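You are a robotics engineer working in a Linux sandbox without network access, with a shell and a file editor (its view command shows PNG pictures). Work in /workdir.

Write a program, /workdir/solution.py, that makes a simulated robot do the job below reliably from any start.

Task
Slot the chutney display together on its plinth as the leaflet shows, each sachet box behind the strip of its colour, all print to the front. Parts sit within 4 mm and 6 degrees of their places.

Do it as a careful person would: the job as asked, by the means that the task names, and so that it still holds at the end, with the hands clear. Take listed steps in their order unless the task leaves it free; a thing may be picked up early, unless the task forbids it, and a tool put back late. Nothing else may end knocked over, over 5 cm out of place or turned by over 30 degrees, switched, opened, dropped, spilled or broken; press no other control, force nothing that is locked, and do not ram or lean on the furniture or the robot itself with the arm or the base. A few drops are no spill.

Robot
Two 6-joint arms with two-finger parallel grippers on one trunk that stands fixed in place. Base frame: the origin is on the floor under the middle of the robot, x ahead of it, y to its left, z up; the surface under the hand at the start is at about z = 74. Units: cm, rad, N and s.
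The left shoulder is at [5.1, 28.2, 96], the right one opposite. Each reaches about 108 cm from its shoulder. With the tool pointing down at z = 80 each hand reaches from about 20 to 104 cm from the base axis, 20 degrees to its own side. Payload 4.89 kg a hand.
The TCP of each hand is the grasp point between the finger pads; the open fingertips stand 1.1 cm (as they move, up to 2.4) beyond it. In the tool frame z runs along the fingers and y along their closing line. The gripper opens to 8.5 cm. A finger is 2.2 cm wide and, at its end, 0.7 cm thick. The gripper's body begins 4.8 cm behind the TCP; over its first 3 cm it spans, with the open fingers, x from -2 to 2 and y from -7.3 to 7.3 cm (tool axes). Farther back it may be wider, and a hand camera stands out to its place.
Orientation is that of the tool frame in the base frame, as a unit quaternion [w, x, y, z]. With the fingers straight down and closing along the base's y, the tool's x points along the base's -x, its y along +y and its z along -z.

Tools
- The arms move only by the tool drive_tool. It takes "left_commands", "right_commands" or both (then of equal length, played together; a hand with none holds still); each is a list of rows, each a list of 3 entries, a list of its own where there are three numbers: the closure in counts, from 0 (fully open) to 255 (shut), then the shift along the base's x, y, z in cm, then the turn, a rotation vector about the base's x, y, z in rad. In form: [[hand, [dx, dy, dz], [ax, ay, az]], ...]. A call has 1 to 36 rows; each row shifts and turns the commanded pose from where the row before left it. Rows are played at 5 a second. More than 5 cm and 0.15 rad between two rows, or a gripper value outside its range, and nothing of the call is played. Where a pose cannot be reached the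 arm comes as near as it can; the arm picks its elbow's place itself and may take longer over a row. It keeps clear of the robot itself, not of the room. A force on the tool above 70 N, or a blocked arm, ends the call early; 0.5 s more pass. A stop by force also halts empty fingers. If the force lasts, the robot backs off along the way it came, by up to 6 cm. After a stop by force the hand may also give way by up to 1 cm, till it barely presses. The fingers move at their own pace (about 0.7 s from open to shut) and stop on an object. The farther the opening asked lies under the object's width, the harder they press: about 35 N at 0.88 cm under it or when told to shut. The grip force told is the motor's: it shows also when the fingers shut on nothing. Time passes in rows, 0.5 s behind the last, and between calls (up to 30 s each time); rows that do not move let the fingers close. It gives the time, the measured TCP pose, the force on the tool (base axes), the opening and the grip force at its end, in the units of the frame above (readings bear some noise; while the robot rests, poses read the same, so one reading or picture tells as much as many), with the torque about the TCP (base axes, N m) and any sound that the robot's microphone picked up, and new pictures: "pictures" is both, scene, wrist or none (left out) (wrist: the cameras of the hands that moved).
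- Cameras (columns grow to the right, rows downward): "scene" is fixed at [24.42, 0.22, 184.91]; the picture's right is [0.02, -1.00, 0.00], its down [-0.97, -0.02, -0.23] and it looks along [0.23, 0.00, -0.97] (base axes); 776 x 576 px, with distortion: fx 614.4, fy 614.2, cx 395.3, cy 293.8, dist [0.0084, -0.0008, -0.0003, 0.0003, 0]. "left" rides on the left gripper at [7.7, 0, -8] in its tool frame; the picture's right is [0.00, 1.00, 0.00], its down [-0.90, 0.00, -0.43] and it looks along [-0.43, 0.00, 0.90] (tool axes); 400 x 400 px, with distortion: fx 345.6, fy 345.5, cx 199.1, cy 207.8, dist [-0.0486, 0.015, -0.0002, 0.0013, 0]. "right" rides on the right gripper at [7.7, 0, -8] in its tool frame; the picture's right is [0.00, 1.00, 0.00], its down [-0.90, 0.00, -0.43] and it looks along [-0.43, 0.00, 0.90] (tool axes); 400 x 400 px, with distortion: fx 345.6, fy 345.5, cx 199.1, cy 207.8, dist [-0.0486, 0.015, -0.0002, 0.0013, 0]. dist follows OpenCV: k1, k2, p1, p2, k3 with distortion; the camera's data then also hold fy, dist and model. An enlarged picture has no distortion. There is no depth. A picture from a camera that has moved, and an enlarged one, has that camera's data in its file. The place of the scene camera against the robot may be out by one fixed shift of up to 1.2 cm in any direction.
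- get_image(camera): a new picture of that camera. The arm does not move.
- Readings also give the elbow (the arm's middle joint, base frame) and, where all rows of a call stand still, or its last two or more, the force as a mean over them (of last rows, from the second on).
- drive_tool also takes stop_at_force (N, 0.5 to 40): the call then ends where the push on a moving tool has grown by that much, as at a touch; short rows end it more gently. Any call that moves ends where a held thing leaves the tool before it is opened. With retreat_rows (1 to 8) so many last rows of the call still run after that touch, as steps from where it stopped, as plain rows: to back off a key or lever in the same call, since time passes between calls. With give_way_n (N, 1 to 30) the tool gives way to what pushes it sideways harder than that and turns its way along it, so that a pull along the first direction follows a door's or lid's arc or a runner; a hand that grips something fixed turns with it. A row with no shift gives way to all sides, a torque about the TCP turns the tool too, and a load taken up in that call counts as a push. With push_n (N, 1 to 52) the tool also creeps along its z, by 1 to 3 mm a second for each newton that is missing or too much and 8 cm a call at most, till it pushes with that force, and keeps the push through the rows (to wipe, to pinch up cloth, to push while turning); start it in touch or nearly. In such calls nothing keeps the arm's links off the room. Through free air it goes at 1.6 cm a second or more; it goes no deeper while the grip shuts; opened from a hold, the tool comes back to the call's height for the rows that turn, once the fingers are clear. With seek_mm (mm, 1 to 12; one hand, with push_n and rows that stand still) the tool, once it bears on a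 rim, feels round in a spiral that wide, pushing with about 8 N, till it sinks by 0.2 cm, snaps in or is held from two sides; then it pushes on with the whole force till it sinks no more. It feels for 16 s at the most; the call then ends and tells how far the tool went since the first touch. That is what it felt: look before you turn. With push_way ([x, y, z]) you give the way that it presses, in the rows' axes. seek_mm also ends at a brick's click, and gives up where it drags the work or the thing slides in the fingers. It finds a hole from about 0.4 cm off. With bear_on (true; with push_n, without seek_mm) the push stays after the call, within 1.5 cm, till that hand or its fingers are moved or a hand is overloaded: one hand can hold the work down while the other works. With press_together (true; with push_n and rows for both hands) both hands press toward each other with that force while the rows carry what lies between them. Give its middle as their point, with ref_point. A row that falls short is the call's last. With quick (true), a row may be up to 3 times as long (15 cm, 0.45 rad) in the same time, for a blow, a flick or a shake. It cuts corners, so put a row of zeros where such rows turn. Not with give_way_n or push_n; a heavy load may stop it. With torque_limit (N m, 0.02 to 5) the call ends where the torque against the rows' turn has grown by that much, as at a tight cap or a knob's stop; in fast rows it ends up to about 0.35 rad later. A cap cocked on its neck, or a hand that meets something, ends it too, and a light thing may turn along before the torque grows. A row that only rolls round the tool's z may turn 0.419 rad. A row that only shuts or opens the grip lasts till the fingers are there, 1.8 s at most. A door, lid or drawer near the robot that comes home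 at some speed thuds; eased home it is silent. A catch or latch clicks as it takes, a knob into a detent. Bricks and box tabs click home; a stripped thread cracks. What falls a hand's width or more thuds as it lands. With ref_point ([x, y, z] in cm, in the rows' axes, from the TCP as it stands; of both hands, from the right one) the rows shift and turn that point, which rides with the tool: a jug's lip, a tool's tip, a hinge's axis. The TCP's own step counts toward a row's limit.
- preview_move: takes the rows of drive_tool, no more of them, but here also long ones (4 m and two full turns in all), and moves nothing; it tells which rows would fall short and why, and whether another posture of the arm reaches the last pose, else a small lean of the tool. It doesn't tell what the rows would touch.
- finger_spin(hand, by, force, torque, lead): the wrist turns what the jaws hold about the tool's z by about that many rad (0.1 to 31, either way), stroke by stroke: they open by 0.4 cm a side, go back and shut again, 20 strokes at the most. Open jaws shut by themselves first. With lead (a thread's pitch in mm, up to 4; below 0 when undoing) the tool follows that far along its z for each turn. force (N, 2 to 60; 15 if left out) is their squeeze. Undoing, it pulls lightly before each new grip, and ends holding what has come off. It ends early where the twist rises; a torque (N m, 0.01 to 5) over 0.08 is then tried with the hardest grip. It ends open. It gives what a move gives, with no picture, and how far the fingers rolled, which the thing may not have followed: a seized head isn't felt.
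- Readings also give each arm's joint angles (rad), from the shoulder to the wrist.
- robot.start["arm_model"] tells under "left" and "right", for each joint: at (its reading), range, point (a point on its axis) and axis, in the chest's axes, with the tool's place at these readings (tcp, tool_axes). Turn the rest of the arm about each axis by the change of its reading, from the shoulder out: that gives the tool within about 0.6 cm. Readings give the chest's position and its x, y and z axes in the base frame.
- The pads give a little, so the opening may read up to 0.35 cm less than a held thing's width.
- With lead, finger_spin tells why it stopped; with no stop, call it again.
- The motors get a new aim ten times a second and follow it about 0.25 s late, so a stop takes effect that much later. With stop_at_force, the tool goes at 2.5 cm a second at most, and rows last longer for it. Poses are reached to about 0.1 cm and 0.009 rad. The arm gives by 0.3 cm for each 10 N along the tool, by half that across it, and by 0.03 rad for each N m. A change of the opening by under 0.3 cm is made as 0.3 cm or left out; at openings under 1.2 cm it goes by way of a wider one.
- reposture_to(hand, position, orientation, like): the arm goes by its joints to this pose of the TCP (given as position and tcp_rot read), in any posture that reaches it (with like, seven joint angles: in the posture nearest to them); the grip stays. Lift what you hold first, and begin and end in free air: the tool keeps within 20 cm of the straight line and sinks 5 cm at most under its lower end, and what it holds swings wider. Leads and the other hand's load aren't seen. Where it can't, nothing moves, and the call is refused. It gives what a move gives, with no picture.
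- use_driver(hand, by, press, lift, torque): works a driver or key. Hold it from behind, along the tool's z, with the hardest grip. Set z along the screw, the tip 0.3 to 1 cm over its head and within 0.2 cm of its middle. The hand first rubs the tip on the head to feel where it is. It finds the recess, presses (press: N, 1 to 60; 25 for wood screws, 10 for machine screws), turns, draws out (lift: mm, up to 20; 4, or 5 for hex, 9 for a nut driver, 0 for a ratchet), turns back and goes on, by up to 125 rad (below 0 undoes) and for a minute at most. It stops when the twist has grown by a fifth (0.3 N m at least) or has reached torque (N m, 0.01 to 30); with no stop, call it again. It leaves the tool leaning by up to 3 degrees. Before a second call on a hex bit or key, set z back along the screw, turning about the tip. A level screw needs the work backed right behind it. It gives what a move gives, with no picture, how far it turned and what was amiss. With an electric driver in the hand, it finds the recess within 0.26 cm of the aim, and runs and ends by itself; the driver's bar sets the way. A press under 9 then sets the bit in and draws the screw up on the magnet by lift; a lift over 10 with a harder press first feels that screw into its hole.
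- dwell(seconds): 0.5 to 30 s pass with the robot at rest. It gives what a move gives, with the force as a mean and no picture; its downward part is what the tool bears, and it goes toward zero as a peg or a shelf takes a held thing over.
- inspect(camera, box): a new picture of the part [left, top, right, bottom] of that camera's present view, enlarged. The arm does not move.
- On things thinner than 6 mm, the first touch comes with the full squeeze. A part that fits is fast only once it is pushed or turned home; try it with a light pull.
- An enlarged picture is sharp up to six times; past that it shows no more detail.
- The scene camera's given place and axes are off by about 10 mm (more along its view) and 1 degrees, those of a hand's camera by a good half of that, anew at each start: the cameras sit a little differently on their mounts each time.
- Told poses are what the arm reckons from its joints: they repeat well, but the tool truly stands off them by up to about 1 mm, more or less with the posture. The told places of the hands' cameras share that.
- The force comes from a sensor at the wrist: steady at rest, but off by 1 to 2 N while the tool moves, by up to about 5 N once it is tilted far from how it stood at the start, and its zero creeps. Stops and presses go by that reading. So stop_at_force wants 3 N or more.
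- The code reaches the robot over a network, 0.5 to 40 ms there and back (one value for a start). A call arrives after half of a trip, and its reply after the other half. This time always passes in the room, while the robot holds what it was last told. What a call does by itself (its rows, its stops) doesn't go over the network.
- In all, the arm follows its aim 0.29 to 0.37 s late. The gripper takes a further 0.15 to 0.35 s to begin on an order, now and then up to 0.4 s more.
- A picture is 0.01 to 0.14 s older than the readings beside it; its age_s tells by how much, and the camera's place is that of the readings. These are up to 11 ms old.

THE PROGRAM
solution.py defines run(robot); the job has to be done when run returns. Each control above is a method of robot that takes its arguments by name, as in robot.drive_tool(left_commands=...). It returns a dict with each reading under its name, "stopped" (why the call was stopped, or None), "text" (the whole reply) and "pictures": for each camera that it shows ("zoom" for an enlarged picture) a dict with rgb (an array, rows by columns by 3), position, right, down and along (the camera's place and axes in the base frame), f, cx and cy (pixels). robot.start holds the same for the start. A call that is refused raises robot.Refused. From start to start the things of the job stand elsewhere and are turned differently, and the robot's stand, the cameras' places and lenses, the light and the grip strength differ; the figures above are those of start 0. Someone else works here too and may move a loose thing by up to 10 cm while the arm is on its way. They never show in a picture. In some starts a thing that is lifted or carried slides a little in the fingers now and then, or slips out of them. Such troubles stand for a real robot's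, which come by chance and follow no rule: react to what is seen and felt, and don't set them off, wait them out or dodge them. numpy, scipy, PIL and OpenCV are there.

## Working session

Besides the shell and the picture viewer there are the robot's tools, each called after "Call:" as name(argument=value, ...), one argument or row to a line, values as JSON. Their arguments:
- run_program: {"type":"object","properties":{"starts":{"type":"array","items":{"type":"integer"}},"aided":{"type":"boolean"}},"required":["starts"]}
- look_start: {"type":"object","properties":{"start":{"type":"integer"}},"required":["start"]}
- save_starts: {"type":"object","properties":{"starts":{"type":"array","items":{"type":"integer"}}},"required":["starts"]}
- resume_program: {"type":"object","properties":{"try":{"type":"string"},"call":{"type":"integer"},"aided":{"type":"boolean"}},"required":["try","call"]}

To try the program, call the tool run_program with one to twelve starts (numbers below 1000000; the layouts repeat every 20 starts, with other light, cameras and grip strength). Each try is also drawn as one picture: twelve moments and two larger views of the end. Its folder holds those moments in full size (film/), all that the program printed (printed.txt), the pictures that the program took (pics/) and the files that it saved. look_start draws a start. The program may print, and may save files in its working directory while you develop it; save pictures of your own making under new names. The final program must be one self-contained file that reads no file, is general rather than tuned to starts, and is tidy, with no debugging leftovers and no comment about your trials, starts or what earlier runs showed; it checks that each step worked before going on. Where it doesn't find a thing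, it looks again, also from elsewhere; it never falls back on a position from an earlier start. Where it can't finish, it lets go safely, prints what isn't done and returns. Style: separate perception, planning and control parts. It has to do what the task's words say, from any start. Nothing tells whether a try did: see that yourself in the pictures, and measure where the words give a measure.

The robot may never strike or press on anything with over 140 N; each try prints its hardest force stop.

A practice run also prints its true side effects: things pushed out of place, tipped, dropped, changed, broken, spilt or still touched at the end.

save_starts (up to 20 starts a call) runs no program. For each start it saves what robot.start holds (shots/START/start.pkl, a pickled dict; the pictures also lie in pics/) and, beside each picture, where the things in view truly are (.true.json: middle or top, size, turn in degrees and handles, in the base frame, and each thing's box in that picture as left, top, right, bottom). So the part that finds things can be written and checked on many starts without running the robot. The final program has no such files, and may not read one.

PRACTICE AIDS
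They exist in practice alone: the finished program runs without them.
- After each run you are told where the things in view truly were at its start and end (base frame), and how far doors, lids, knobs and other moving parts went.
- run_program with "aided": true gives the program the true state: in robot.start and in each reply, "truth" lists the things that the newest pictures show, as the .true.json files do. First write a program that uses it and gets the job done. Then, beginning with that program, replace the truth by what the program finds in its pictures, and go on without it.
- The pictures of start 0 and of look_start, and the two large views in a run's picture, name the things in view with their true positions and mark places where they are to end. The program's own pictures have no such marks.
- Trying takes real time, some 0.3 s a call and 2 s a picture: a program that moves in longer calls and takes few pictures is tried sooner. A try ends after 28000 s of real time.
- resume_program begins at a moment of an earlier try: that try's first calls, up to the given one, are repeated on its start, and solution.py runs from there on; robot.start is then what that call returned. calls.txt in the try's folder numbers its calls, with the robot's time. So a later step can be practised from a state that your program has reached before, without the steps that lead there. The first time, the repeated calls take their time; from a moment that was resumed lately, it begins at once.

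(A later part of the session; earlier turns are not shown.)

View /tmp/a.jpg

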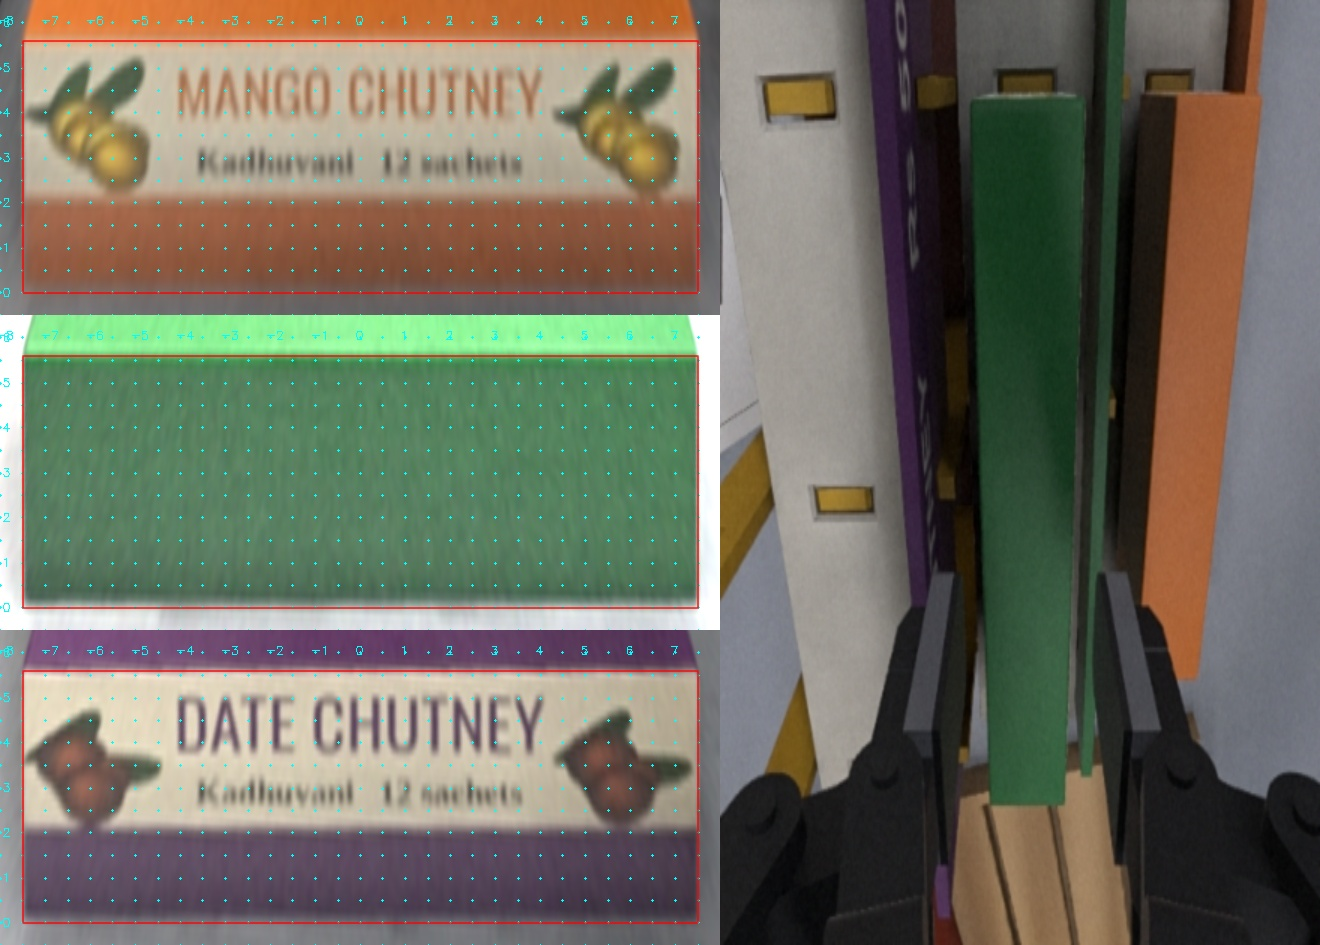

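```bash
cd /workdir && wc -l src/*.py && cat src/00_head.py src/10_geometry.py src/20_kit.py
```

```text
   19 src/00_head.py
  185 src/10_geometry.py
  133 src/20_kit.py
  526 src/30_perception.py
  170 src/40_planning.py
  108 src/50_control.py
  396 src/60_job.py
 1537 total
"""Slots the chutney display together on its plinth.

The file has these parts:
  geometry    rigid transforms and extruded solids
  kit         the shapes of the parts, and their places as the leaflet shows them
  perception  finding parts in the hand cameras' pictures and fitting their edges
  planning    grasps, viewpoints and routes
  control     the two arms
  job         the leaflet's steps, each of them checked

Lengths are in cm, angles in rad and forces in N. A pose is a 4 x 4 matrix.
"""
import functools
import itertools
from dataclasses import dataclass

import cv2
import numpy as np
from scipy.spatial.transform import Rotation


# ======================================================================================
# Geometry
# ======================================================================================

UP = np.array([0.0, 0.0, 1.0])


def unit(vector):
    return np.asarray(vector, float) / np.linalg.norm(vector)


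def wrap(angle):
    return (angle + np.pi) % (2 * np.pi) - np.pi


def pose(position=(0, 0, 0), turn=(0, 0, 0)):
    """The pose with this position and this rotation vector."""
    T = np.eye(4)
    T[:3, :3] = Rotation.from_rotvec(turn).as_matrix()
    T[:3, 3] = position
    return T


def pose_from_axes(position, x, y, z):
    T = np.eye(4)
    T[:3] = np.column_stack([x, y, z, position])
    return T


def upright(x, y, z, yaw=0.0):
    return pose((x, y, z), (0, 0, yaw))


def inverse(T):
    inv = np.eye(4)
    inv[:3, :3] = T[:3, :3].T
    inv[:3, 3] = -T[:3, :3].T @ T[:3, 3]
    return inv


def apply(T, points):
    return np.asarray(points, float) @ T[:3, :3].T + T[:3, 3]


def turn_of(T):
    return Rotation.from_matrix(T[:3, :3]).as_rotvec()


def yaw_of(T):
    return np.arctan2(T[1, 0], T[0, 0])


def shifted(T, shift):
    """The pose moved along the base's axes."""
    return pose(shift) @ T


def raised(T, height):
    return shifted(T, height * UP)


def difference(A, B):
    """Shift and turn that lead from pose A to pose B, in A's axes."""
    D = inverse(A) @ B
    return np.r_[D[:3, 3], turn_of(D)]


def rectangle(a0, a1, b0, b1):
    return [(a0, b0), (a1, b0), (a1, b1), (a0, b1)]


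class Prism:
    """A flat outline, extruded along one axis from low to high.

    The outline's two coordinates are the other two axes, in their order.
    """

    CELL = 0.04
    SKIN = 0.2  # what is this near to a point does not hide it

    def __init__(self, outline, axis, low, high):
        self.axis, self.low, self.high = axis, low, high
        self.plane = [k for k in range(3) if k != axis]
        ring = np.array(outline, float)
        self.ring = ring if cv2.contourArea(ring.astype(np.float32), oriented=True) > 0 else ring[::-1]
        self.origin = ring.min(0)
        self.lower = self._lift(self.origin, low)
        self.upper = self._lift(ring.max(0), high)
        cells = np.round((ring - self.origin) / self.CELL).astype(np.int32)
        mask = np.zeros(cells.max(0)[::-1] + 1, np.uint8)
        cv2.fillPoly(mask, [cells], 1)
        self.mask = cv2.erode(mask, np.ones((5, 5), np.uint8), borderValue=0).astype(bool)

    def _lift(self, flat, level):
        point = np.zeros(3)
        point[self.plane] = flat
        point[self.axis] = level
        return point

    def edges(self):
        """Yields each edge's two ends and the outward normals of the faces that meet there."""
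        cap = self._lift((0, 0), 1)
        sides = np.roll(self.ring, -1, axis=0) - self.ring
        normals = [self._lift(unit((b, -a)), 0) for a, b in sides]
        for k, (corner, side) in enumerate(zip(self.ring, sides)):
            for level, normal in ((self.low, -cap), (self.high, cap)):
                yield self._lift(corner, level), self._lift(corner + side, level), normal, normals[k]
            yield self._lift(corner, self.low), self._lift(corner, self.high), normals[k - 1], normals[k]

    def hides(self, points, eye):
        """For each point, whether the solid lies between it and the eye."""
        rays = eye - points
        rays[np.abs(rays) < 1e-9] = 1e-9
        t0 = (self.lower + self.CELL - points) / rays
        t1 = (self.upper - self.CELL - points) / rays
        enter = np.maximum(np.minimum(t0, t1).max(1), self.SKIN / np.linalg.norm(rays, axis=1))
        leave = np.minimum(np.maximum(t0, t1).min(1), 1)
        hidden = leave > enter
        if hidden.any():
            t = enter[hidden, None] + (leave - enter)[hidden, None] * np.linspace(0, 1, 24)
            along = points[hidden, None] + t[..., None] * rays[hidden, None]
            cells = np.round((along[..., self.plane] - self.origin) / self.CELL).astype(int)
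            hidden[hidden] = self.mask[cells[..., 1], cells[..., 0]].any(1)
        return hidden

    def distance(self, points):
        """How far each point lies outside the solid; 0 for points within it."""
        flat, ring = points[:, self.plane], self.ring
        sides = np.roll(ring, -1, axis=0) - ring
        offsets = flat[:, None] - ring
        share = np.clip((offsets * sides).sum(2) / (sides ** 2).sum(1), 0, 1)
        across = np.linalg.norm(offsets - share[..., None] * sides, axis=2).min(1)
        cells = np.clip(np.round((flat - self.origin) / self.CELL).astype(int), 0, np.array(self.mask.shape[::-1]) - 1)
        across[self.mask[cells[:, 1], cells[:, 0]]] = 0
        level = points[:, self.axis]
        return np.hypot(across, np.maximum(0, np.maximum(self.low - level, level - self.high)))


class Shape:
    """Prisms, with points strung along their edges.

    marks are further edges on their faces. Edges lower than painted_from need not show the part's
    colour; the anchor is a point near the top that does. print_area is the printed rectangle
    (x and z ranges) of the face towards -y.
    """

    def __init__(self, prisms, spacing=0.5, marks=(), painted_from=-np.inf, anchor=None, print_area=None):
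        self.prisms, self.print_area = prisms, print_area
        self.lower = np.min([prism.lower for prism in prisms], axis=0)
        self.upper = np.max([prism.upper for prism in prisms], axis=0)
        self.centre = (self.lower + self.upper) / 2
        self.radius = np.linalg.norm(self.upper - self.centre)
        self.corners = np.array(list(itertools.product(*zip(self.lower, self.upper))))
        self.anchor = np.array(anchor or (*self.centre[:2], self.upper[2]), float)
        rows = []
        for a, b, first, second in itertools.chain(marks, *(prism.edges() for prism in prisms)):
            length = np.linalg.norm(b - a)
            if length > 0.3:
                count = max(1, round(length / spacing))
                for k in range(count):
                    rows.append((a + (b - a) * (k + 0.5) / count, (b - a) / length, first, second))
        self.points, self.tangents, self.first, self.second = np.array(rows).transpose(1, 0, 2)
        self.painted = self.points[:, 2] > painted_from

    def hides(self, points, eye):
        return np.any([prism.hides(points, eye) for prism in self.prisms], axis=0)

    def distance(self, points):
        return np.min([prism.distance(points) for prism in self.prisms], axis=0)


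def block(x, y, z):
    """A cuboid, given by its ranges along the three axes."""
    return Prism(rectangle(*x, *y), 2, *z)


def gap(first, at, second, other_at):
    """The least distance between two shapes at these poses."""
    T = inverse(other_at) @ at
    apart = np.linalg.norm(apply(T, first.centre) - second.centre) - first.radius - second.radius
    if apart > 3:
        return apart
    return min(second.distance(apply(T, first.points)).min(), first.distance(apply(inverse(T), second.points)).min())


# ======================================================================================
# The kit
# ======================================================================================
# A part's frame has its origin in the middle of its foot, x along its length and z up.
# Print faces -y. So in the plinth's frame x runs to the onlooker's right and y to the back.

BOARD = 0.5                      # thickness of ribs, treads, strips and header
SLOT, CHAMFER = 0.6, 0.12        # of the grooves, notches and holes that take them
PLINTH_TOP = 2.5
GROOVE_FLOOR = 0.5
RIB_PLACES = (-7.5, 0.0, 7.5)    # along the plinth's x
STEP_FRONTS = (-9.9, -3.9, 2.1)  # along a rib
STEP_HEIGHTS = (5.9, 10.4, 14.9)
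NOTCH_BEHIND, NOTCH_DEPTH = 0.9, 1.5
TAB_BEHIND = 3.6
POST_MIDDLE, POST_TOP, POST_NOTCH_DEPTH = 9.0, 18.9, 2.0
STRIP_SLOT, HEADER_SLOT = 2.1, 2.0
FLAG_HOLE = (12.0, -6.0)
STAND_PITCH = 5.0                # between the slots of the stand in which the boards come


def notch(middle, level, depth):
    """A stretch of outline with a notch whose mouth is chamfered; depth is signed."""
    left, right, inner = middle - SLOT / 2, middle + SLOT / 2, level + np.sign(depth) * CHAMFER
    return [(left - CHAMFER, level), (left, inner), (left, level + depth),
            (right, level + depth), (right, inner), (right + CHAMFER, level)]


def rib_shape():
    outline = [(9.9, 0), (-9.9, 0)]
    for front, height in zip(STEP_FRONTS, STEP_HEIGHTS):
        tab = front + TAB_BEHIND
        outline += [(front, height)] + notch(front + NOTCH_BEHIND, height, -NOTCH_DEPTH)
        outline += [(tab - 0.9, height), (tab - 0.9, height + 0.35), (tab - 0.75, height + 0.5),
                    (tab + 0.75, height + 0.5), (tab + 0.9, height + 0.35), (tab + 0.9, height),
                    (front + 6, height)]
    outline += [(8.1, POST_TOP)] + notch(POST_MIDDLE, POST_TOP, -POST_NOTCH_DEPTH) + [(9.9, POST_TOP)]
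    return Shape([Prism(outline, 1, -BOARD / 2, BOARD / 2)], anchor=(4.2, 0, 14.6))


def slotted_shape(height, slot, print_from, corner=0.0):
    outline = [(-10.5, 0)] + [p for x in RIB_PLACES for p in notch(x, 0, slot)] + [(10.5, 0)]
    if corner:
        outline += [(10.5, height - corner), (10.5 - corner, height),
                    (corner - 10.5, height), (-10.5, height - corner)]
    else:
        outline += [(10.5, height), (-10.5, height)]
    return Shape([Prism(outline, 1, -BOARD / 2, BOARD / 2)], print_area=(-8.5, 8.5, print_from, height - 0.7))


def throats(holes, top):
    """The edges that show of chamfered holes in a level face. Each hole is (x, y, width, length)."""
    rings = [rectangle(x - width / 2, x + width / 2, y - length / 2, y + length / 2) for x, y, width, length in holes]
    return [(np.r_[ring[k - 1], top - CHAMFER], np.r_[ring[k], top - CHAMFER], UP, UP)
            for ring in rings for k in range(4)]


def tread_shape():
    marks = throats([(x, 0, SLOT, 1.9) for x in RIB_PLACES], BOARD)
    return Shape([block((-10, 10), (-2.3, 2.3), (0, BOARD))], marks=marks, anchor=(1.5, 0, BOARD))


def plinth_shape():
    marks = throats([(x, 0, SLOT, 19.9) for x in RIB_PLACES] + [(*FLAG_HOLE, 0.9, 0.9)], PLINTH_TOP)
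    return Shape([block((-13.5, 13.5), (-10.8, 10.8), (0, PLINTH_TOP))], 0.7, marks, anchor=(2, 0, PLINTH_TOP))


def flag_shape():
    angles = np.arange(24) * np.pi / 12
    radii = np.where(np.arange(24) % 2, 2.7, 3.4)
    star = np.column_stack([radii * np.sin(angles), 18.0 + radii * np.cos(angles)])
    return Shape([Prism(star, 1, -0.7, -0.4), block((-0.4, 0.4), (-0.4, 0.4), (0, 18.4))],
                 painted_from=14.5, anchor=(0, -0.55, 20.2), print_area=(-1.8, 1.8, 17.0, 19.0))


PLINTH = plinth_shape()
RIB = rib_shape()
TREAD = tread_shape()
STRIP = slotted_shape(6.0, STRIP_SLOT, print_from=3.0)
HEADER = slotted_shape(13.0, HEADER_SLOT, print_from=7.0, corner=1.5)
BOX = Shape([block((-7.5, 7.5), (-1.4, 1.4), (0, 5.6))], painted_from=5.5, print_area=(-6.5, 6.5, 2.5, 5.0))
FLAG = flag_shape()


@dataclass(frozen=True, eq=False)
class Kind:
    """What is common to parts of one shape, and how they are handled."""
    shape: Shape
    rest: float       # height of its foot over the table where it is stored
    sunk: float       # how much of it a holder or its own shadow hides there
    grip: tuple       # where the fingertips go; a negative x is mirrored to the side away from the camera
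    width: float      # between the pads
    squeeze: float    # how far under that width the fingers are sent
    entry: float      # how high over its place it may first touch the display
    push: float       # the force at which setting it down is stopped


RIBS = Kind(RIB, 0.6, 1.5, (3.3, 0, 11.6), BOARD, BOARD, 2.0, 12)
TREADS = Kind(TREAD, 1.4, 0.0, (-2.6, 0, -0.4), 4.6, 0.45, 0.6, 9)
STRIPS = Kind(STRIP, 0.6, 1.5, (0, 0, 4.55), BOARD, BOARD, 3.6, 10)
BOXES = Kind(BOX, 0.0, 0.1, (0, 0, 3.9), 2.8, 0.35, 2.3, 5)
HEADERS = Kind(HEADER, 0.6, 1.5, (0, 0, 9.7), BOARD, BOARD, 4.0, 10)
FLAGS = Kind(FLAG, 0.55, 2.5, (0, -0.15, 15.8), 1.1, 0.9, 2.0, 8)


@dataclass(frozen=True, eq=False)
class Part:
    name: str
    kind: Kind
    colour: str
    place: np.ndarray  # in the plinth's frame


def leaflet_steps():
    """The parts in the leaflet's order."""
    tiers = [(name, colour, front, GROOVE_FLOOR + height) for name, colour, front, height
             in zip(("lowest", "middle", "top"), ("orange", "green", "purple"), STEP_FRONTS, STEP_HEIGHTS)]
    parts = [Part(f"{name} rib", RIBS, "gold", upright(x, 0, GROOVE_FLOOR, np.pi / 2))
             for name, x in zip(("left", "middle", "right"), RIB_PLACES)]
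    parts += [Part(f"{name} tread", TREADS, "cream", upright(0, y + TAB_BEHIND, z)) for name, _, y, z in tiers]
    parts += [Part(f"{colour} strip", STRIPS, colour, upright(0, y + NOTCH_BEHIND, z - NOTCH_DEPTH - STRIP_SLOT))
              for _, colour, y, z in tiers]
    parts += [Part(f"{colour} box", BOXES, colour, upright(0, y + TAB_BEHIND, z + BOARD)) for _, colour, y, z in tiers]
    header_foot = GROOVE_FLOOR + POST_TOP - POST_NOTCH_DEPTH - HEADER_SLOT
    parts.append(Part("header", HEADERS, "red", upright(0, POST_MIDDLE, header_foot)))
    parts.append(Part("flag", FLAGS, "yellow", upright(*FLAG_HOLE, GROOVE_FLOOR)))
    return parts


PARTS = leaflet_steps()
HALF_TURN = upright(0, 0, 0, np.pi)
```

```bash
cd /workdir && cat src/30_perception.py
```

```text
# ======================================================================================
# Perception
# ======================================================================================

# Ranges of hue (degrees) and saturation, once the table top is balanced to grey.
COLOURS = {
    "maroon": (-6, 18, 0.26, 0.56),
    "red": (-4, 14, 0.50, 1.1),
    "orange": (17, 30, 0.57, 1.1),
    "gold": (35, 52, 0.58, 1.1),
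    "yellow": (43, 60, 0.66, 1.1),
    "green": (72, 155, 0.20, 1.1),
    "purple": (275, 345, 0.15, 1.1),
    "cream": (22, 62, 0.085, 0.27),
}
MIN_CONTRAST = 0.06
PIXEL_NOISE = 0.8


def table_tint(rgb):
    """The commonest nearly grey colour in a picture of the table."""
    pixels = rgb[::4, ::4].reshape(-1, 3) + 1.0
    pixels = pixels[(pixels.min(1) > 40) & (pixels.max(1) < 250)]
    chroma = np.log(pixels / pixels[:, [1]])
    middle = np.array([-0.05, 0.0, 0.1])
    for radius in (0.25, 0.15, 0.1, 0.07):
        distance = np.linalg.norm(chroma - middle, axis=1)
        middle = np.median(chroma[distance <= max(radius, np.percentile(distance, 5))], axis=0)
    return np.exp(middle)


def colour_likeness(hsv, colour):
    hue_from, hue_to, sat_from, sat_to = COLOURS[colour]
    hue, saturation, value = cv2.split(hsv)
    hue_off = np.abs((hue - (hue_from + hue_to) / 2 + 180) % 360 - 180) - (hue_to - hue_from) / 2
    sat_off = np.maximum((sat_from - saturation) / (0.3 * sat_from), (saturation - sat_to) / 0.1)
    return np.clip(0.5 - hue_off / 8, 0, 1) * np.clip(0.5 - sat_off, 0, 1) * np.clip(value / 8 - 1, 0, 1)


def sample(image, pixels):
    """The image's values at an array (rows, columns, 2) of pixels."""
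    pixels = pixels.astype(np.float32)
    return cv2.remap(image, pixels[..., 0], pixels[..., 1], cv2.INTER_CUBIC, borderMode=cv2.BORDER_REPLICATE)


def disc(radius):
    return cv2.getStructuringElement(cv2.MORPH_ELLIPSE, (2 * radius + 1,) * 2)


class Joint:
    """One link in a chain of poses. With a spread (3 shifts, 3 turns) a fit may change it."""

    def __init__(self, T, spread=None):
        self.T = T.copy()
        self.loosen(spread)

    def loosen(self, spread):
        """Takes the present value as what is expected, give or take the spread."""
        self.prior = self.T.copy()
        self.spread = None if spread is None else np.maximum(np.array(spread, float), 1e-5)


def chain_pose(chain):
    T = np.eye(4)
    for joint in chain:
        T = T @ joint.T
    return T


class Body:
    """A shape of one colour at the end of a chain of poses. A holder may hide its foot."""

    def __init__(self, shape, colour, *chain, sunk=0.0):
        self.shape, self.colour, self.chain = shape, colour, chain
        self.exposed = shape.points[:, 2] > sunk if sunk else np.ones(len(shape.points), bool)

    @property
    def pose(self):
        return chain_pose(self.chain)

    @property
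    def centre(self):
        return apply(self.pose, self.shape.centre)

    @property
    def corners(self):
        return apply(self.pose, self.shape.corners)


class View:
    """A picture of a hand camera. Its chain is the told pose and the error of the mount.

    The screens are the robot's own parts that may stand in the picture. Without a tint, the
    camera's colour cast is taken from the picture itself.
    """

    def __init__(self, picture, mount, screens=(), tint=None):
        self.focal = np.array([picture["f"], picture.get("fy", picture["f"])])
        self.middle = np.array([picture["cx"], picture["cy"]])
        self.lens = np.array([[self.focal[0], 0, self.middle[0]], [0, self.focal[1], self.middle[1]], [0, 0, 1]])
        told = pose_from_axes(*(picture[key] for key in ("position", "right", "down", "along")))
        self.chain = (Joint(pose(told[:3, 3], turn_of(told))), mount)
        self.screens = list(screens)
        self.tint = table_tint(picture["rgb"]) if tint is None else tint
        image = cv2.GaussianBlur(picture["rgb"].astype(np.float32), (0, 0), 0.6) / np.float32(self.tint)
        self.size = np.array(image.shape[1::-1])
        if "dist" in picture:
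            maps = cv2.initUndistortRectifyMap(self.lens, np.array(picture["dist"], float), None, self.lens,
                                               image.shape[1::-1], cv2.CV_32FC1)
            image = np.maximum(sample(image, np.dstack(maps)), 0)
        self.image = image
        self.hsv = cv2.cvtColor(cv2.GaussianBlur(image, (0, 0), 0.7), cv2.COLOR_RGB2HSV)
        self._likeness = {}

    @property
    def pose(self):
        return chain_pose(self.chain)

    @property
    def eye(self):
        return self.pose[:3, 3]

    def project(self, points):
        """Pixels of points in the base frame."""
        local = apply(inverse(self.pose), points)
        return self.middle + self.focal * local[..., :2] / np.maximum(local[..., 2:], 0.1)

    def cast(self, pixels, height):
        """The points at this height that the pixels show."""
        rays = np.column_stack([(pixels - self.middle) / self.focal, np.ones(len(pixels))]) @ self.pose[:3, :3].T
        return self.eye + rays * (height - self.eye[2]) / np.minimum(rays[:, 2:], -0.05)

    def frames(self, pixels, margin=3):
        return np.all((pixels > margin) & (pixels < self.size - 1 - margin), axis=-1)

    def sees(self, points, bodies=()):
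        """Which points are in the picture with neither a gripper nor one of the bodies before them."""
        seen = self.frames(self.project(points))
        for body in list(bodies) + self.screens:
            if seen.any():
                back = inverse(body.pose)
                seen[seen] = ~body.shape.hides(apply(back, points[seen]), apply(back, self.eye))
        return seen

    def likeness(self, colour):
        """How well each pixel fits the colour, from 0 to 1."""
        if colour not in self._likeness:
            self._likeness[colour] = colour_likeness(self.hsv, colour)
        return self._likeness[colour]


def facing_edges(shape, eye, focal):
    """Which edge points face an eye given in the shape's frame, and which of them are on the outline."""
    to_eye = eye - shape.points
    distance = np.linalg.norm(to_eye, axis=1)
    to_eye /= distance[:, None]
    facing = np.column_stack([(normal * to_eye).sum(1) for normal in (shape.first, shape.second)])
    outline = facing.min(1) <= 0
    keep = (facing.max(1) > 0) & (np.abs((shape.tangents * to_eye).sum(1)) < 0.96)
    # A crease beside a face seen edge-on cannot be told from the outline next to it.
    return keep & (outline | (facing.min(1) > 1.5 * distance / focal / BOARD)), outline


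class Matches:
    """A body's visible edge points in one view, each paired with an edge found in the picture."""

    STEP = 0.5

    def __init__(self, view, body, scene, reach):
        self.view, self.body = view, body
        shape, T = body.shape, body.pose
        points = apply(T, shape.points)
        keep, outline = facing_edges(shape, apply(inverse(T), view.eye), view.focal[0])
        keep &= body.exposed
        keep[keep] = view.sees(points[keep], [body] + [other for other in scene if other is not body])
        self.count = int(keep.sum())
        self.local = shape.points[keep]
        self.found = np.zeros(self.count, bool)
        self.pixels = view.project(points[keep])
        along, outward = (view.project(apply(T, self.local + 0.05 * way[keep])) - self.pixels
                          for way in (shape.tangents, shape.first + shape.second))
        along /= np.maximum(np.linalg.norm(along, axis=1, keepdims=True), 1e-9)
        self.normals = along[:, ::-1] * (1, -1)
        self.normals[(self.normals * outward).sum(1) < 0] *= -1
        if self.count:
            self._find_edges(along, outline[keep, None], shape.painted[keep, None], reach)

    def _find_edges(self, along, outline, painted, reach):
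        offsets = np.arange(-reach - 1.5, reach + 1.6, self.STEP)
        line = self.pixels[:, None] + offsets[:, None] * self.normals[:, None]
        profile = np.mean([sample(self.view.image, line + k * along[:, None]) for k in (-1.2, 0, 1.2)], axis=0)
        change = profile[:, 4:] - profile[:, :-4]
        slope = np.linalg.norm(change, axis=2) / (profile.mean(axis=(1, 2))[:, None] + 30)
        before, peak, after = slope[:, :-2], slope[:, 1:-1], slope[:, 2:]
        offsets, line = offsets[3:-3], line[:, 3:-3]
        inside, outside = (np.clip(sample(self.view.likeness(self.body.colour), line + k * self.normals[:, None]), 0, 1)
                           for k in (-2.2, 2.2))
        possible = ~painted | (np.where(outline, inside, np.maximum(inside, outside)) > 0.15)
        typical = np.where(outline, inside * (1 - outside), np.minimum(inside, outside))
        merit = peak / (peak + 0.2) * (0.5 + typical) * np.exp(-(offsets / reach) ** 2)
        merit *= possible & (peak >= before) & (peak > after) & (peak > MIN_CONTRAST)
        best = merit.argmax(1)
        at = np.arange(self.count), best
        self.found = merit[at] > 0
        bend = np.minimum(before[at] - 2 * peak[at] + after[at], -1e-9)
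        offset = offsets[best] + self.STEP * np.clip((before[at] - after[at]) / (2 * bend), -0.5, 0.5)
        self.pixels = self.pixels + offset[:, None] * self.normals
        self.trust = np.where(self.found, peak[at] / (peak[at] + 0.1), 0)

    def misfit(self, points=None):
        """How many pixels each edge point lies off its edge."""
        points = apply(self.body.pose, self.local) if points is None else points
        return ((self.view.project(points) - self.pixels) * self.normals).sum(1)

    @property
    def hits(self):
        pixels_per_cm = self.view.focal[0] / np.linalg.norm(apply(self.body.pose, self.local) - self.view.eye, axis=1)
        return int((self.found & (np.abs(self.misfit()) < np.maximum(1.2, 0.07 * pixels_per_cm))).sum())

    def equations(self, columns, scale):
        """Normal equations for the free joints, with outliers weighed down."""
        points = apply(self.body.pose, self.local)
        misfit = self.misfit(points)
        slope = np.column_stack([(self.misfit(points + 0.01 * e) - misfit) / 0.01 for e in np.eye(3)])
        J = np.zeros((self.count, 6 * len(columns)))
        for chain, sign in ((self.body.chain, 1), (self.view.chain, -1)):
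            for k, joint in enumerate(chain):
                if joint in columns:
                    F = chain_pose(chain[:k + 1])
                    turning = np.cross(points - F[:3, 3], slope)
                    J[:, columns[joint]] += sign * np.hstack([slope @ F[:3, :3], turning @ F[:3, :3]])
        weight = self.trust / (1 + (misfit / scale) ** 2) ** 2 / PIXEL_NOISE ** 2
        return J.T @ (J * weight[:, None]), J.T @ (misfit * weight)


def fit(views, bodies, scene=(), reaches=(4, 3, 2, 2)):
    """Moves all free joints so that the bodies' edges lie on those in the views.

    Each round looks for edges within its reach, in pixels. The scene holds further bodies that
    may hide them. Returns the last round's matches.
    """
    chains = [thing.chain for thing in list(views) + list(bodies)]
    free = dict.fromkeys(joint for chain in chains for joint in chain if joint.spread is not None)
    columns = {joint: slice(6 * k, 6 * k + 6) for k, joint in enumerate(free)}
    scene = list(dict.fromkeys(list(bodies) + list(scene)))
    for reach in reaches:
        matches = [Matches(view, body, scene, reach) for view in views for body in bodies]
        for _ in range(3 if free else 0):
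            H = np.diag(np.concatenate([joint.spread ** -2 for joint in free]))
            g = H @ np.concatenate([difference(joint.prior, joint.T) for joint in free])
            for match in matches:
                if match.count:
                    dH, dg = match.equations(columns, 0.6 * reach)
                    H, g = H + dH, g + dg
            step = -np.linalg.solve(H, g)
            for joint, column in columns.items():
                joint.T = joint.T @ pose(*step[column].reshape(2, 3))
    return matches


def support(matches, *bodies, view=None):
    """The share of the bodies' visible edge points that lie on edges, and their number."""
    own = [match for match in matches if match.body in bodies and view in (None, match.view)]
    hits = sum(match.hits for match in own)
    return hits / max(1, sum(match.count for match in own)), hits


def fit_held(views, body, display, scene):
    """Fits the display and a body that may have slid in the fingers. The first view shows it from the side."""
    slide = body.chain[1]
    start = {joint: joint.T for thing in views + display + [body] for joint in thing.chain}
    results = []
    for turn in (None, 0, 0.2, -0.2, 0.45, -0.45):
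        for joint, T in start.items():
            joint.T = T
        if turn is not None:
            slide.T = slide.T @ pose(turn=(0, turn, 0))
            fit(views[:1], [body], scene, (22, 16, 12, 9))
        matches = fit(views, display + [body], scene, (7, 5, 3, 2, 2))
        results.append((support(matches, body)[0], matches, {joint: joint.T for joint in start}))
        if results[-1][0] > 0.85:
            break
    if len(results) > 1: log("   hypotheses", np.array([r[0] for r in results]))  #DEV
    _, matches, poses = max(results, key=lambda result: result[0])
    for joint, T in poses.items():
        joint.T = T
    return matches


def edge_maps(view, colour, slack):
    """For 8 directions, how near each pixel is to an edge of that direction beside the colour."""
    image = np.log(cv2.GaussianBlur(view.image, (0, 0), 0.8) + 25)
    gx, gy = (cv2.Sobel(image, cv2.CV_32F, *order) / 8 for order in ((1, 0), (0, 1)))
    xx, yy, xy = (gx * gx).sum(2), (gy * gy).sum(2), (gx * gy).sum(2)
    direction = np.arctan2(2 * xy, xx - yy) / 2
    strength = np.clip(np.sqrt(xx + yy) / 0.05 - 0.3, 0, 1) * cv2.dilate(view.likeness(colour), disc(3))
    maps = []
    for k in range(8):
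        response = cv2.GaussianBlur(strength * np.cos(direction - k * np.pi / 8) ** 12, (0, 0), 1.0)
        graded = (cv2.dilate(response, disc(slack)) + cv2.dilate(response, disc(slack // 2))) / 2
        maps.append(np.pad(graded, 1))
    return np.array(maps, np.float32)


def candidates(view, pattern, slack=5, count=8):
    """Likely poses of a body that lies like the pattern, anywhere and turned any way."""
    shape, colour, rest = pattern.shape, pattern.colour, pattern.pose
    anchor = apply(rest, shape.anchor)
    mask = cv2.morphologyEx((view.likeness(colour) > 0.4).astype(np.uint8), cv2.MORPH_OPEN, disc(1))
    spots = view.cast(np.argwhere(cv2.dilate(mask, disc(2))[::2, ::2])[:, ::-1] * 2.0, anchor[2])
    pitch = 0.12 * slack
    spots = np.unique(np.round(spots[:, :2] / pitch), axis=0) * pitch
    spots = spots[np.linalg.norm(spots - view.eye[:2], axis=1) < 55]
    maps = edge_maps(view, colour, slack)
    camera = view.lens @ inverse(view.pose)[:3]
    tiles = np.floor(spots / 10)
    found = []
    for tile in np.unique(tiles, axis=0):
        group = spots[(tiles == tile).all(1)]
        middle = group.mean(0)
        moves = ((group - middle) @ camera[:, :2].T).astype(np.float32)
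        for yaw in np.arange(-np.pi, np.pi, 0.014 * slack):
            T = upright(*middle, 0, yaw) @ shifted(rest, (-anchor[0], -anchor[1], 0))
            keep = facing_edges(shape, apply(inverse(T), view.eye), view.focal[0])[0]
            keep = np.flatnonzero(keep & shape.painted & pattern.exposed)
            keep = keep[np.linspace(0, len(keep) - 1, 60).astype(int)]
            points = apply(T, shape.points[keep])
            along = view.project(points + 0.05 * shape.tangents[keep] @ T[:3, :3].T) - view.project(points)
            bins = np.round(np.arctan2(-along[:, 0], along[:, 1]) * 8 / np.pi).astype(int) % 8
            rays = moves[:, None] + (points @ camera[:, :3].T + camera[:, 3]).astype(np.float32)
            pixels = np.clip(rays[..., :2] / np.maximum(rays[..., 2:], 1) + 1.5, 0, view.size + 1).astype(int)
            scores = maps[bins, pixels[..., 1], pixels[..., 0]].mean(1)
            for best in np.argsort(-scores)[:3]:
                found.append((scores[best], shifted(T, (*(group[best] - middle), 0))))
    poses = []
    for score, T in sorted(found, key=lambda entry: -entry[0]):
        if score < 0.2 or len(poses) == count:
            break
        if not any(same_spot(shape, T, other, 1.2) for other in poses):
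            poses.append(T)
    return poses


def same_spot(shape, first, second, margin):
    """Whether the shape fills the same room at both poses, whichever way round."""
    a, b = apply(first, shape.corners), apply(second, shape.corners)
    if shape is RIB:
        return np.linalg.norm(a - b, axis=1).max() < margin
    return np.linalg.norm(a[:, None] - b, axis=2).min(1).max() < margin


def coverage(view, body, scene):
    """The share of the body's visible painted surface near its edges that has its colour."""
    shape = body.shape
    painted = shape.painted & body.exposed
    rim, inward = shape.points[painted], (shape.first + shape.second)[painted]
    points = apply(body.pose, rim - 0.25 * inward)
    points = points[view.sees(points, [other for other in scene if other is not body])]
    if not len(points):
        return 0.0
    return float(np.mean(sample(cv2.dilate(view.likeness(body.colour), disc(1)), view.project(points)[None]) > 0.3))


def print_share(view, body, scene):
    """The share of print on the long face that the view sees, and whether that is the face towards -y.

    None where the view shows too little of either face.
    """
    x0, x1, z0, z1 = body.shape.print_area
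    eye = apply(inverse(body.pose), view.eye) - (0, 0, (z0 + z1) / 2)
    front = eye[1] < 0
    face = body.shape.prisms[0]
    x, z = np.meshgrid(np.linspace(x0, x1, 90), np.linspace(z0, z1, 14))
    y = face.lower[1] if front else face.upper[1]
    points = apply(body.pose, np.column_stack([x.ravel(), np.full(x.size, y), z.ravel()]))
    seen = view.sees(points, scene)
    if abs(eye[1]) < 0.22 * np.linalg.norm(eye) or seen.mean() < 0.4:
        return None
    colours = np.log(np.maximum(sample(view.image, view.project(points[seen])[None])[0], 0) + 10)
    chroma = colours - colours.mean(1, keepdims=True)
    plain = np.median(chroma, axis=0)
    odd = np.linalg.norm(chroma - plain, axis=1) > 0.05 + 0.3 * np.linalg.norm(plain)
    return float(odd.mean()), front


def lies_loose(shape):
    """How far a first guess at the pose of a part that stands somewhere may be out."""
    lean = 0.002 if shape in (TREAD, BOX) else 0.04 if shape is FLAG else 0.02
    return [1.0, 1.0, 0.08, lean, 0.02 if shape is FLAG else 0.002, 0.1]


def confirmed(views, matches, body, scene):
    """Whether each view bears the fitted body out by its edges and its colour."""
    for view in views:
        share, hits = support(matches, body, view=view)
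        if share < 0.6 or hits < 15 or coverage(view, body, scene) < 0.72:
            return False
    return True


def well_shown(view, body):
    """Whether most of the body is in the picture, and more of it than an edge."""
    shape = body.shape
    eye = unit(apply(inverse(body.pose), view.eye) - shape.centre)
    size = shape.upper - shape.lower
    breadth = np.abs(eye) @ (size.prod() / size) / size.max()
    return breadth > 1.2 and view.sees(apply(body.pose, shape.points[shape.painted])).mean() > 0.75


def stored(part, T):
    """A loose body of this part's sort in its holder."""
    return Body(part.kind.shape, part.colour, Joint(T, lies_loose(part.kind.shape)), sunk=part.kind.sunk)


def find(view, wanted, table, scene):
    """The bodies that the view shows and that are not in the scene yet, the clearest first.

    wanted lists parts, each with how many of its sort there are at the most.
    """
    guesses = {stored(part, T): most for part, most in wanted
               for T in candidates(view, stored(part, upright(0, 0, table + part.kind.rest)), count=8 * most)}
    found, rating = [], {}
    while True:
        known = list(scene) + found
        for guess in list(guesses):
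            if guess not in rating:
                matches = fit([view], [guess], known, (7, 5, 3, 2))
                share, hits = support(matches, guess)
                good = hits > 35 and well_shown(view, guess) and confirmed([view], matches, guess, known)
                rating[guess] = share * (1 - 10 / hits) if good else 0
            alike = sum(other.shape is guess.shape and other.colour == guess.colour for other in found)
            if alike >= guesses[guess] or any(overlaps(guess, other) for other in known):
                del guesses[guess]
        best = max(guesses, key=rating.get, default=None)
        if best is None or rating[best] < 0.68:
            return found
        found.append(best)
        rating = {guess: rating[guess] for guess in guesses if np.linalg.norm(guess.centre - best.centre) > 20}


def overlaps(first, second):
    """Whether two bodies claim the same room."""
    if np.linalg.norm(first.centre - second.centre) > first.shape.radius + second.shape.radius:
        return False
    points = apply(inverse(second.pose) @ first.pose, first.shape.points)
    return np.mean(second.shape.distance(points) < 0.6) > 0.15


def face_plinth_forward(views, plinth):
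    """Turns the plinth's pose round if its flag hole shows at the opposite corner."""
    holes = np.array([[apply(plinth.pose @ turn, (FLAG_HOLE[0] + dx, FLAG_HOLE[1], PLINTH_TOP - 0.1))
                       for dx in (0, -2.2)] for turn in (np.eye(4), HALF_TURN)])
    darkening = np.zeros(2)
    for view in views:
        brightness = sample(view.hsv[..., 2], view.project(holes))
        darkening += view.sees(holes[:, 0]) * (1 - brightness[:, 0] / np.maximum(brightness[:, 1], 1))
    log("   hole", darkening)  #DEV
    if darkening[1] > darkening[0]:
        plinth.chain[0].T = plinth.pose @ HALF_TURN


def calibrate(views, mount, plinth):
    """Fits a camera's mount and the plinth to views from all round, the last of them from close by.

    Returns whether they agree.
    """
    mount.loosen([0.8, 0.8, 1.5, 0.02, 0.02, 0.02])
    plinth.chain[0].loosen([2, 2, 0.5, 0.0005, 0.0005, 0.1])
    fit(views[:-1], [plinth], reaches=(30, 24, 18, 14, 10, 8, 6, 4, 3))
    for view in views:
        view.chain[0].loosen([0.04] * 3 + [0.0008] * 3)
    matches = fit(views, [plinth], reaches=(8, 5, 3, 2, 2))
    dump("calibrate", views[-1:], matches); log("   support", ["%.2f/%d" % support(matches, plinth, view=v) for v in views], [pose6(inverse(v.chain[0].prior) @ v.chain[0].T)[:19] for v in views])  #DEV
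    agreed = all(support(matches, plinth, view=view)[0] > 0.65 for view in views)
    mount.loosen(None)
    face_plinth_forward(views, plinth)
    return agreed


def find_plinth(view, table):
    """The plinth as a camera that is not calibrated yet shows it, or None."""
    rated = []
    for T in candidates(view, Body(PLINTH, "maroon", Joint(upright(0, 0, table))), slack=9, count=4):
        guess = Body(PLINTH, "maroon", Joint(T, [2, 2, 2, 0.02, 0.02, 0.1]))
        share, hits = support(fit([view], [guess], reaches=(16, 12, 8, 5, 3, 2)), guess)
        if share > 0.7 and hits > 150:
            rated.append((share * hits, guess.pose))
    if not rated:
        return None
    T = max(rated, key=lambda entry: entry[0])[1]
    return Body(PLINTH, "maroon", Joint(upright(*T[:2, 3], table, yaw_of(T))))


def refit(views, bodies, scene, reaches):
    """Measures loose bodies anew. Returns those that the views bear out; the others keep their poses."""
    for body in bodies:
        body.chain[0].loosen(lies_loose(body.shape))
    matches = fit(views, bodies, scene, reaches)
    dump("refit", views, matches); log("   support", ["%.2f/%d/%.2f" % (*support(matches, b, view=v), coverage(v, b, scene)) for b in bodies for v in views])  #DEV
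    found = [body for body in bodies if confirmed(views, matches, body, scene)]
    for body in bodies:
        if body not in found:
            body.chain[0].T = body.chain[0].prior
    return found


def face_print_forward(view, body, scene):
    """Turns the body's pose round if its print is on the face towards +y. Returns whether it could tell."""
    seen = print_share(view, body, scene)
    log("   print", seen)  #DEV
    if seen is None:
        return False
    share, front = seen
    if (share > 0.04) != front and body.shape is not FLAG:
        body.chain[0].T = body.pose @ HALF_TURN
    return True


def sits(body, place):
    """Whether the body is at the place, well within what the job allows."""
    T = inverse(place) @ body.pose
    foot = body.shape.corners[body.shape.corners[:, 2] < 0.01]
    return (np.linalg.norm(T[:2, 3]) < 0.28 and np.abs(apply(T, foot)[:, 2]).max() < 0.28
            and np.linalg.norm(turn_of(T)) < np.radians(4))
```

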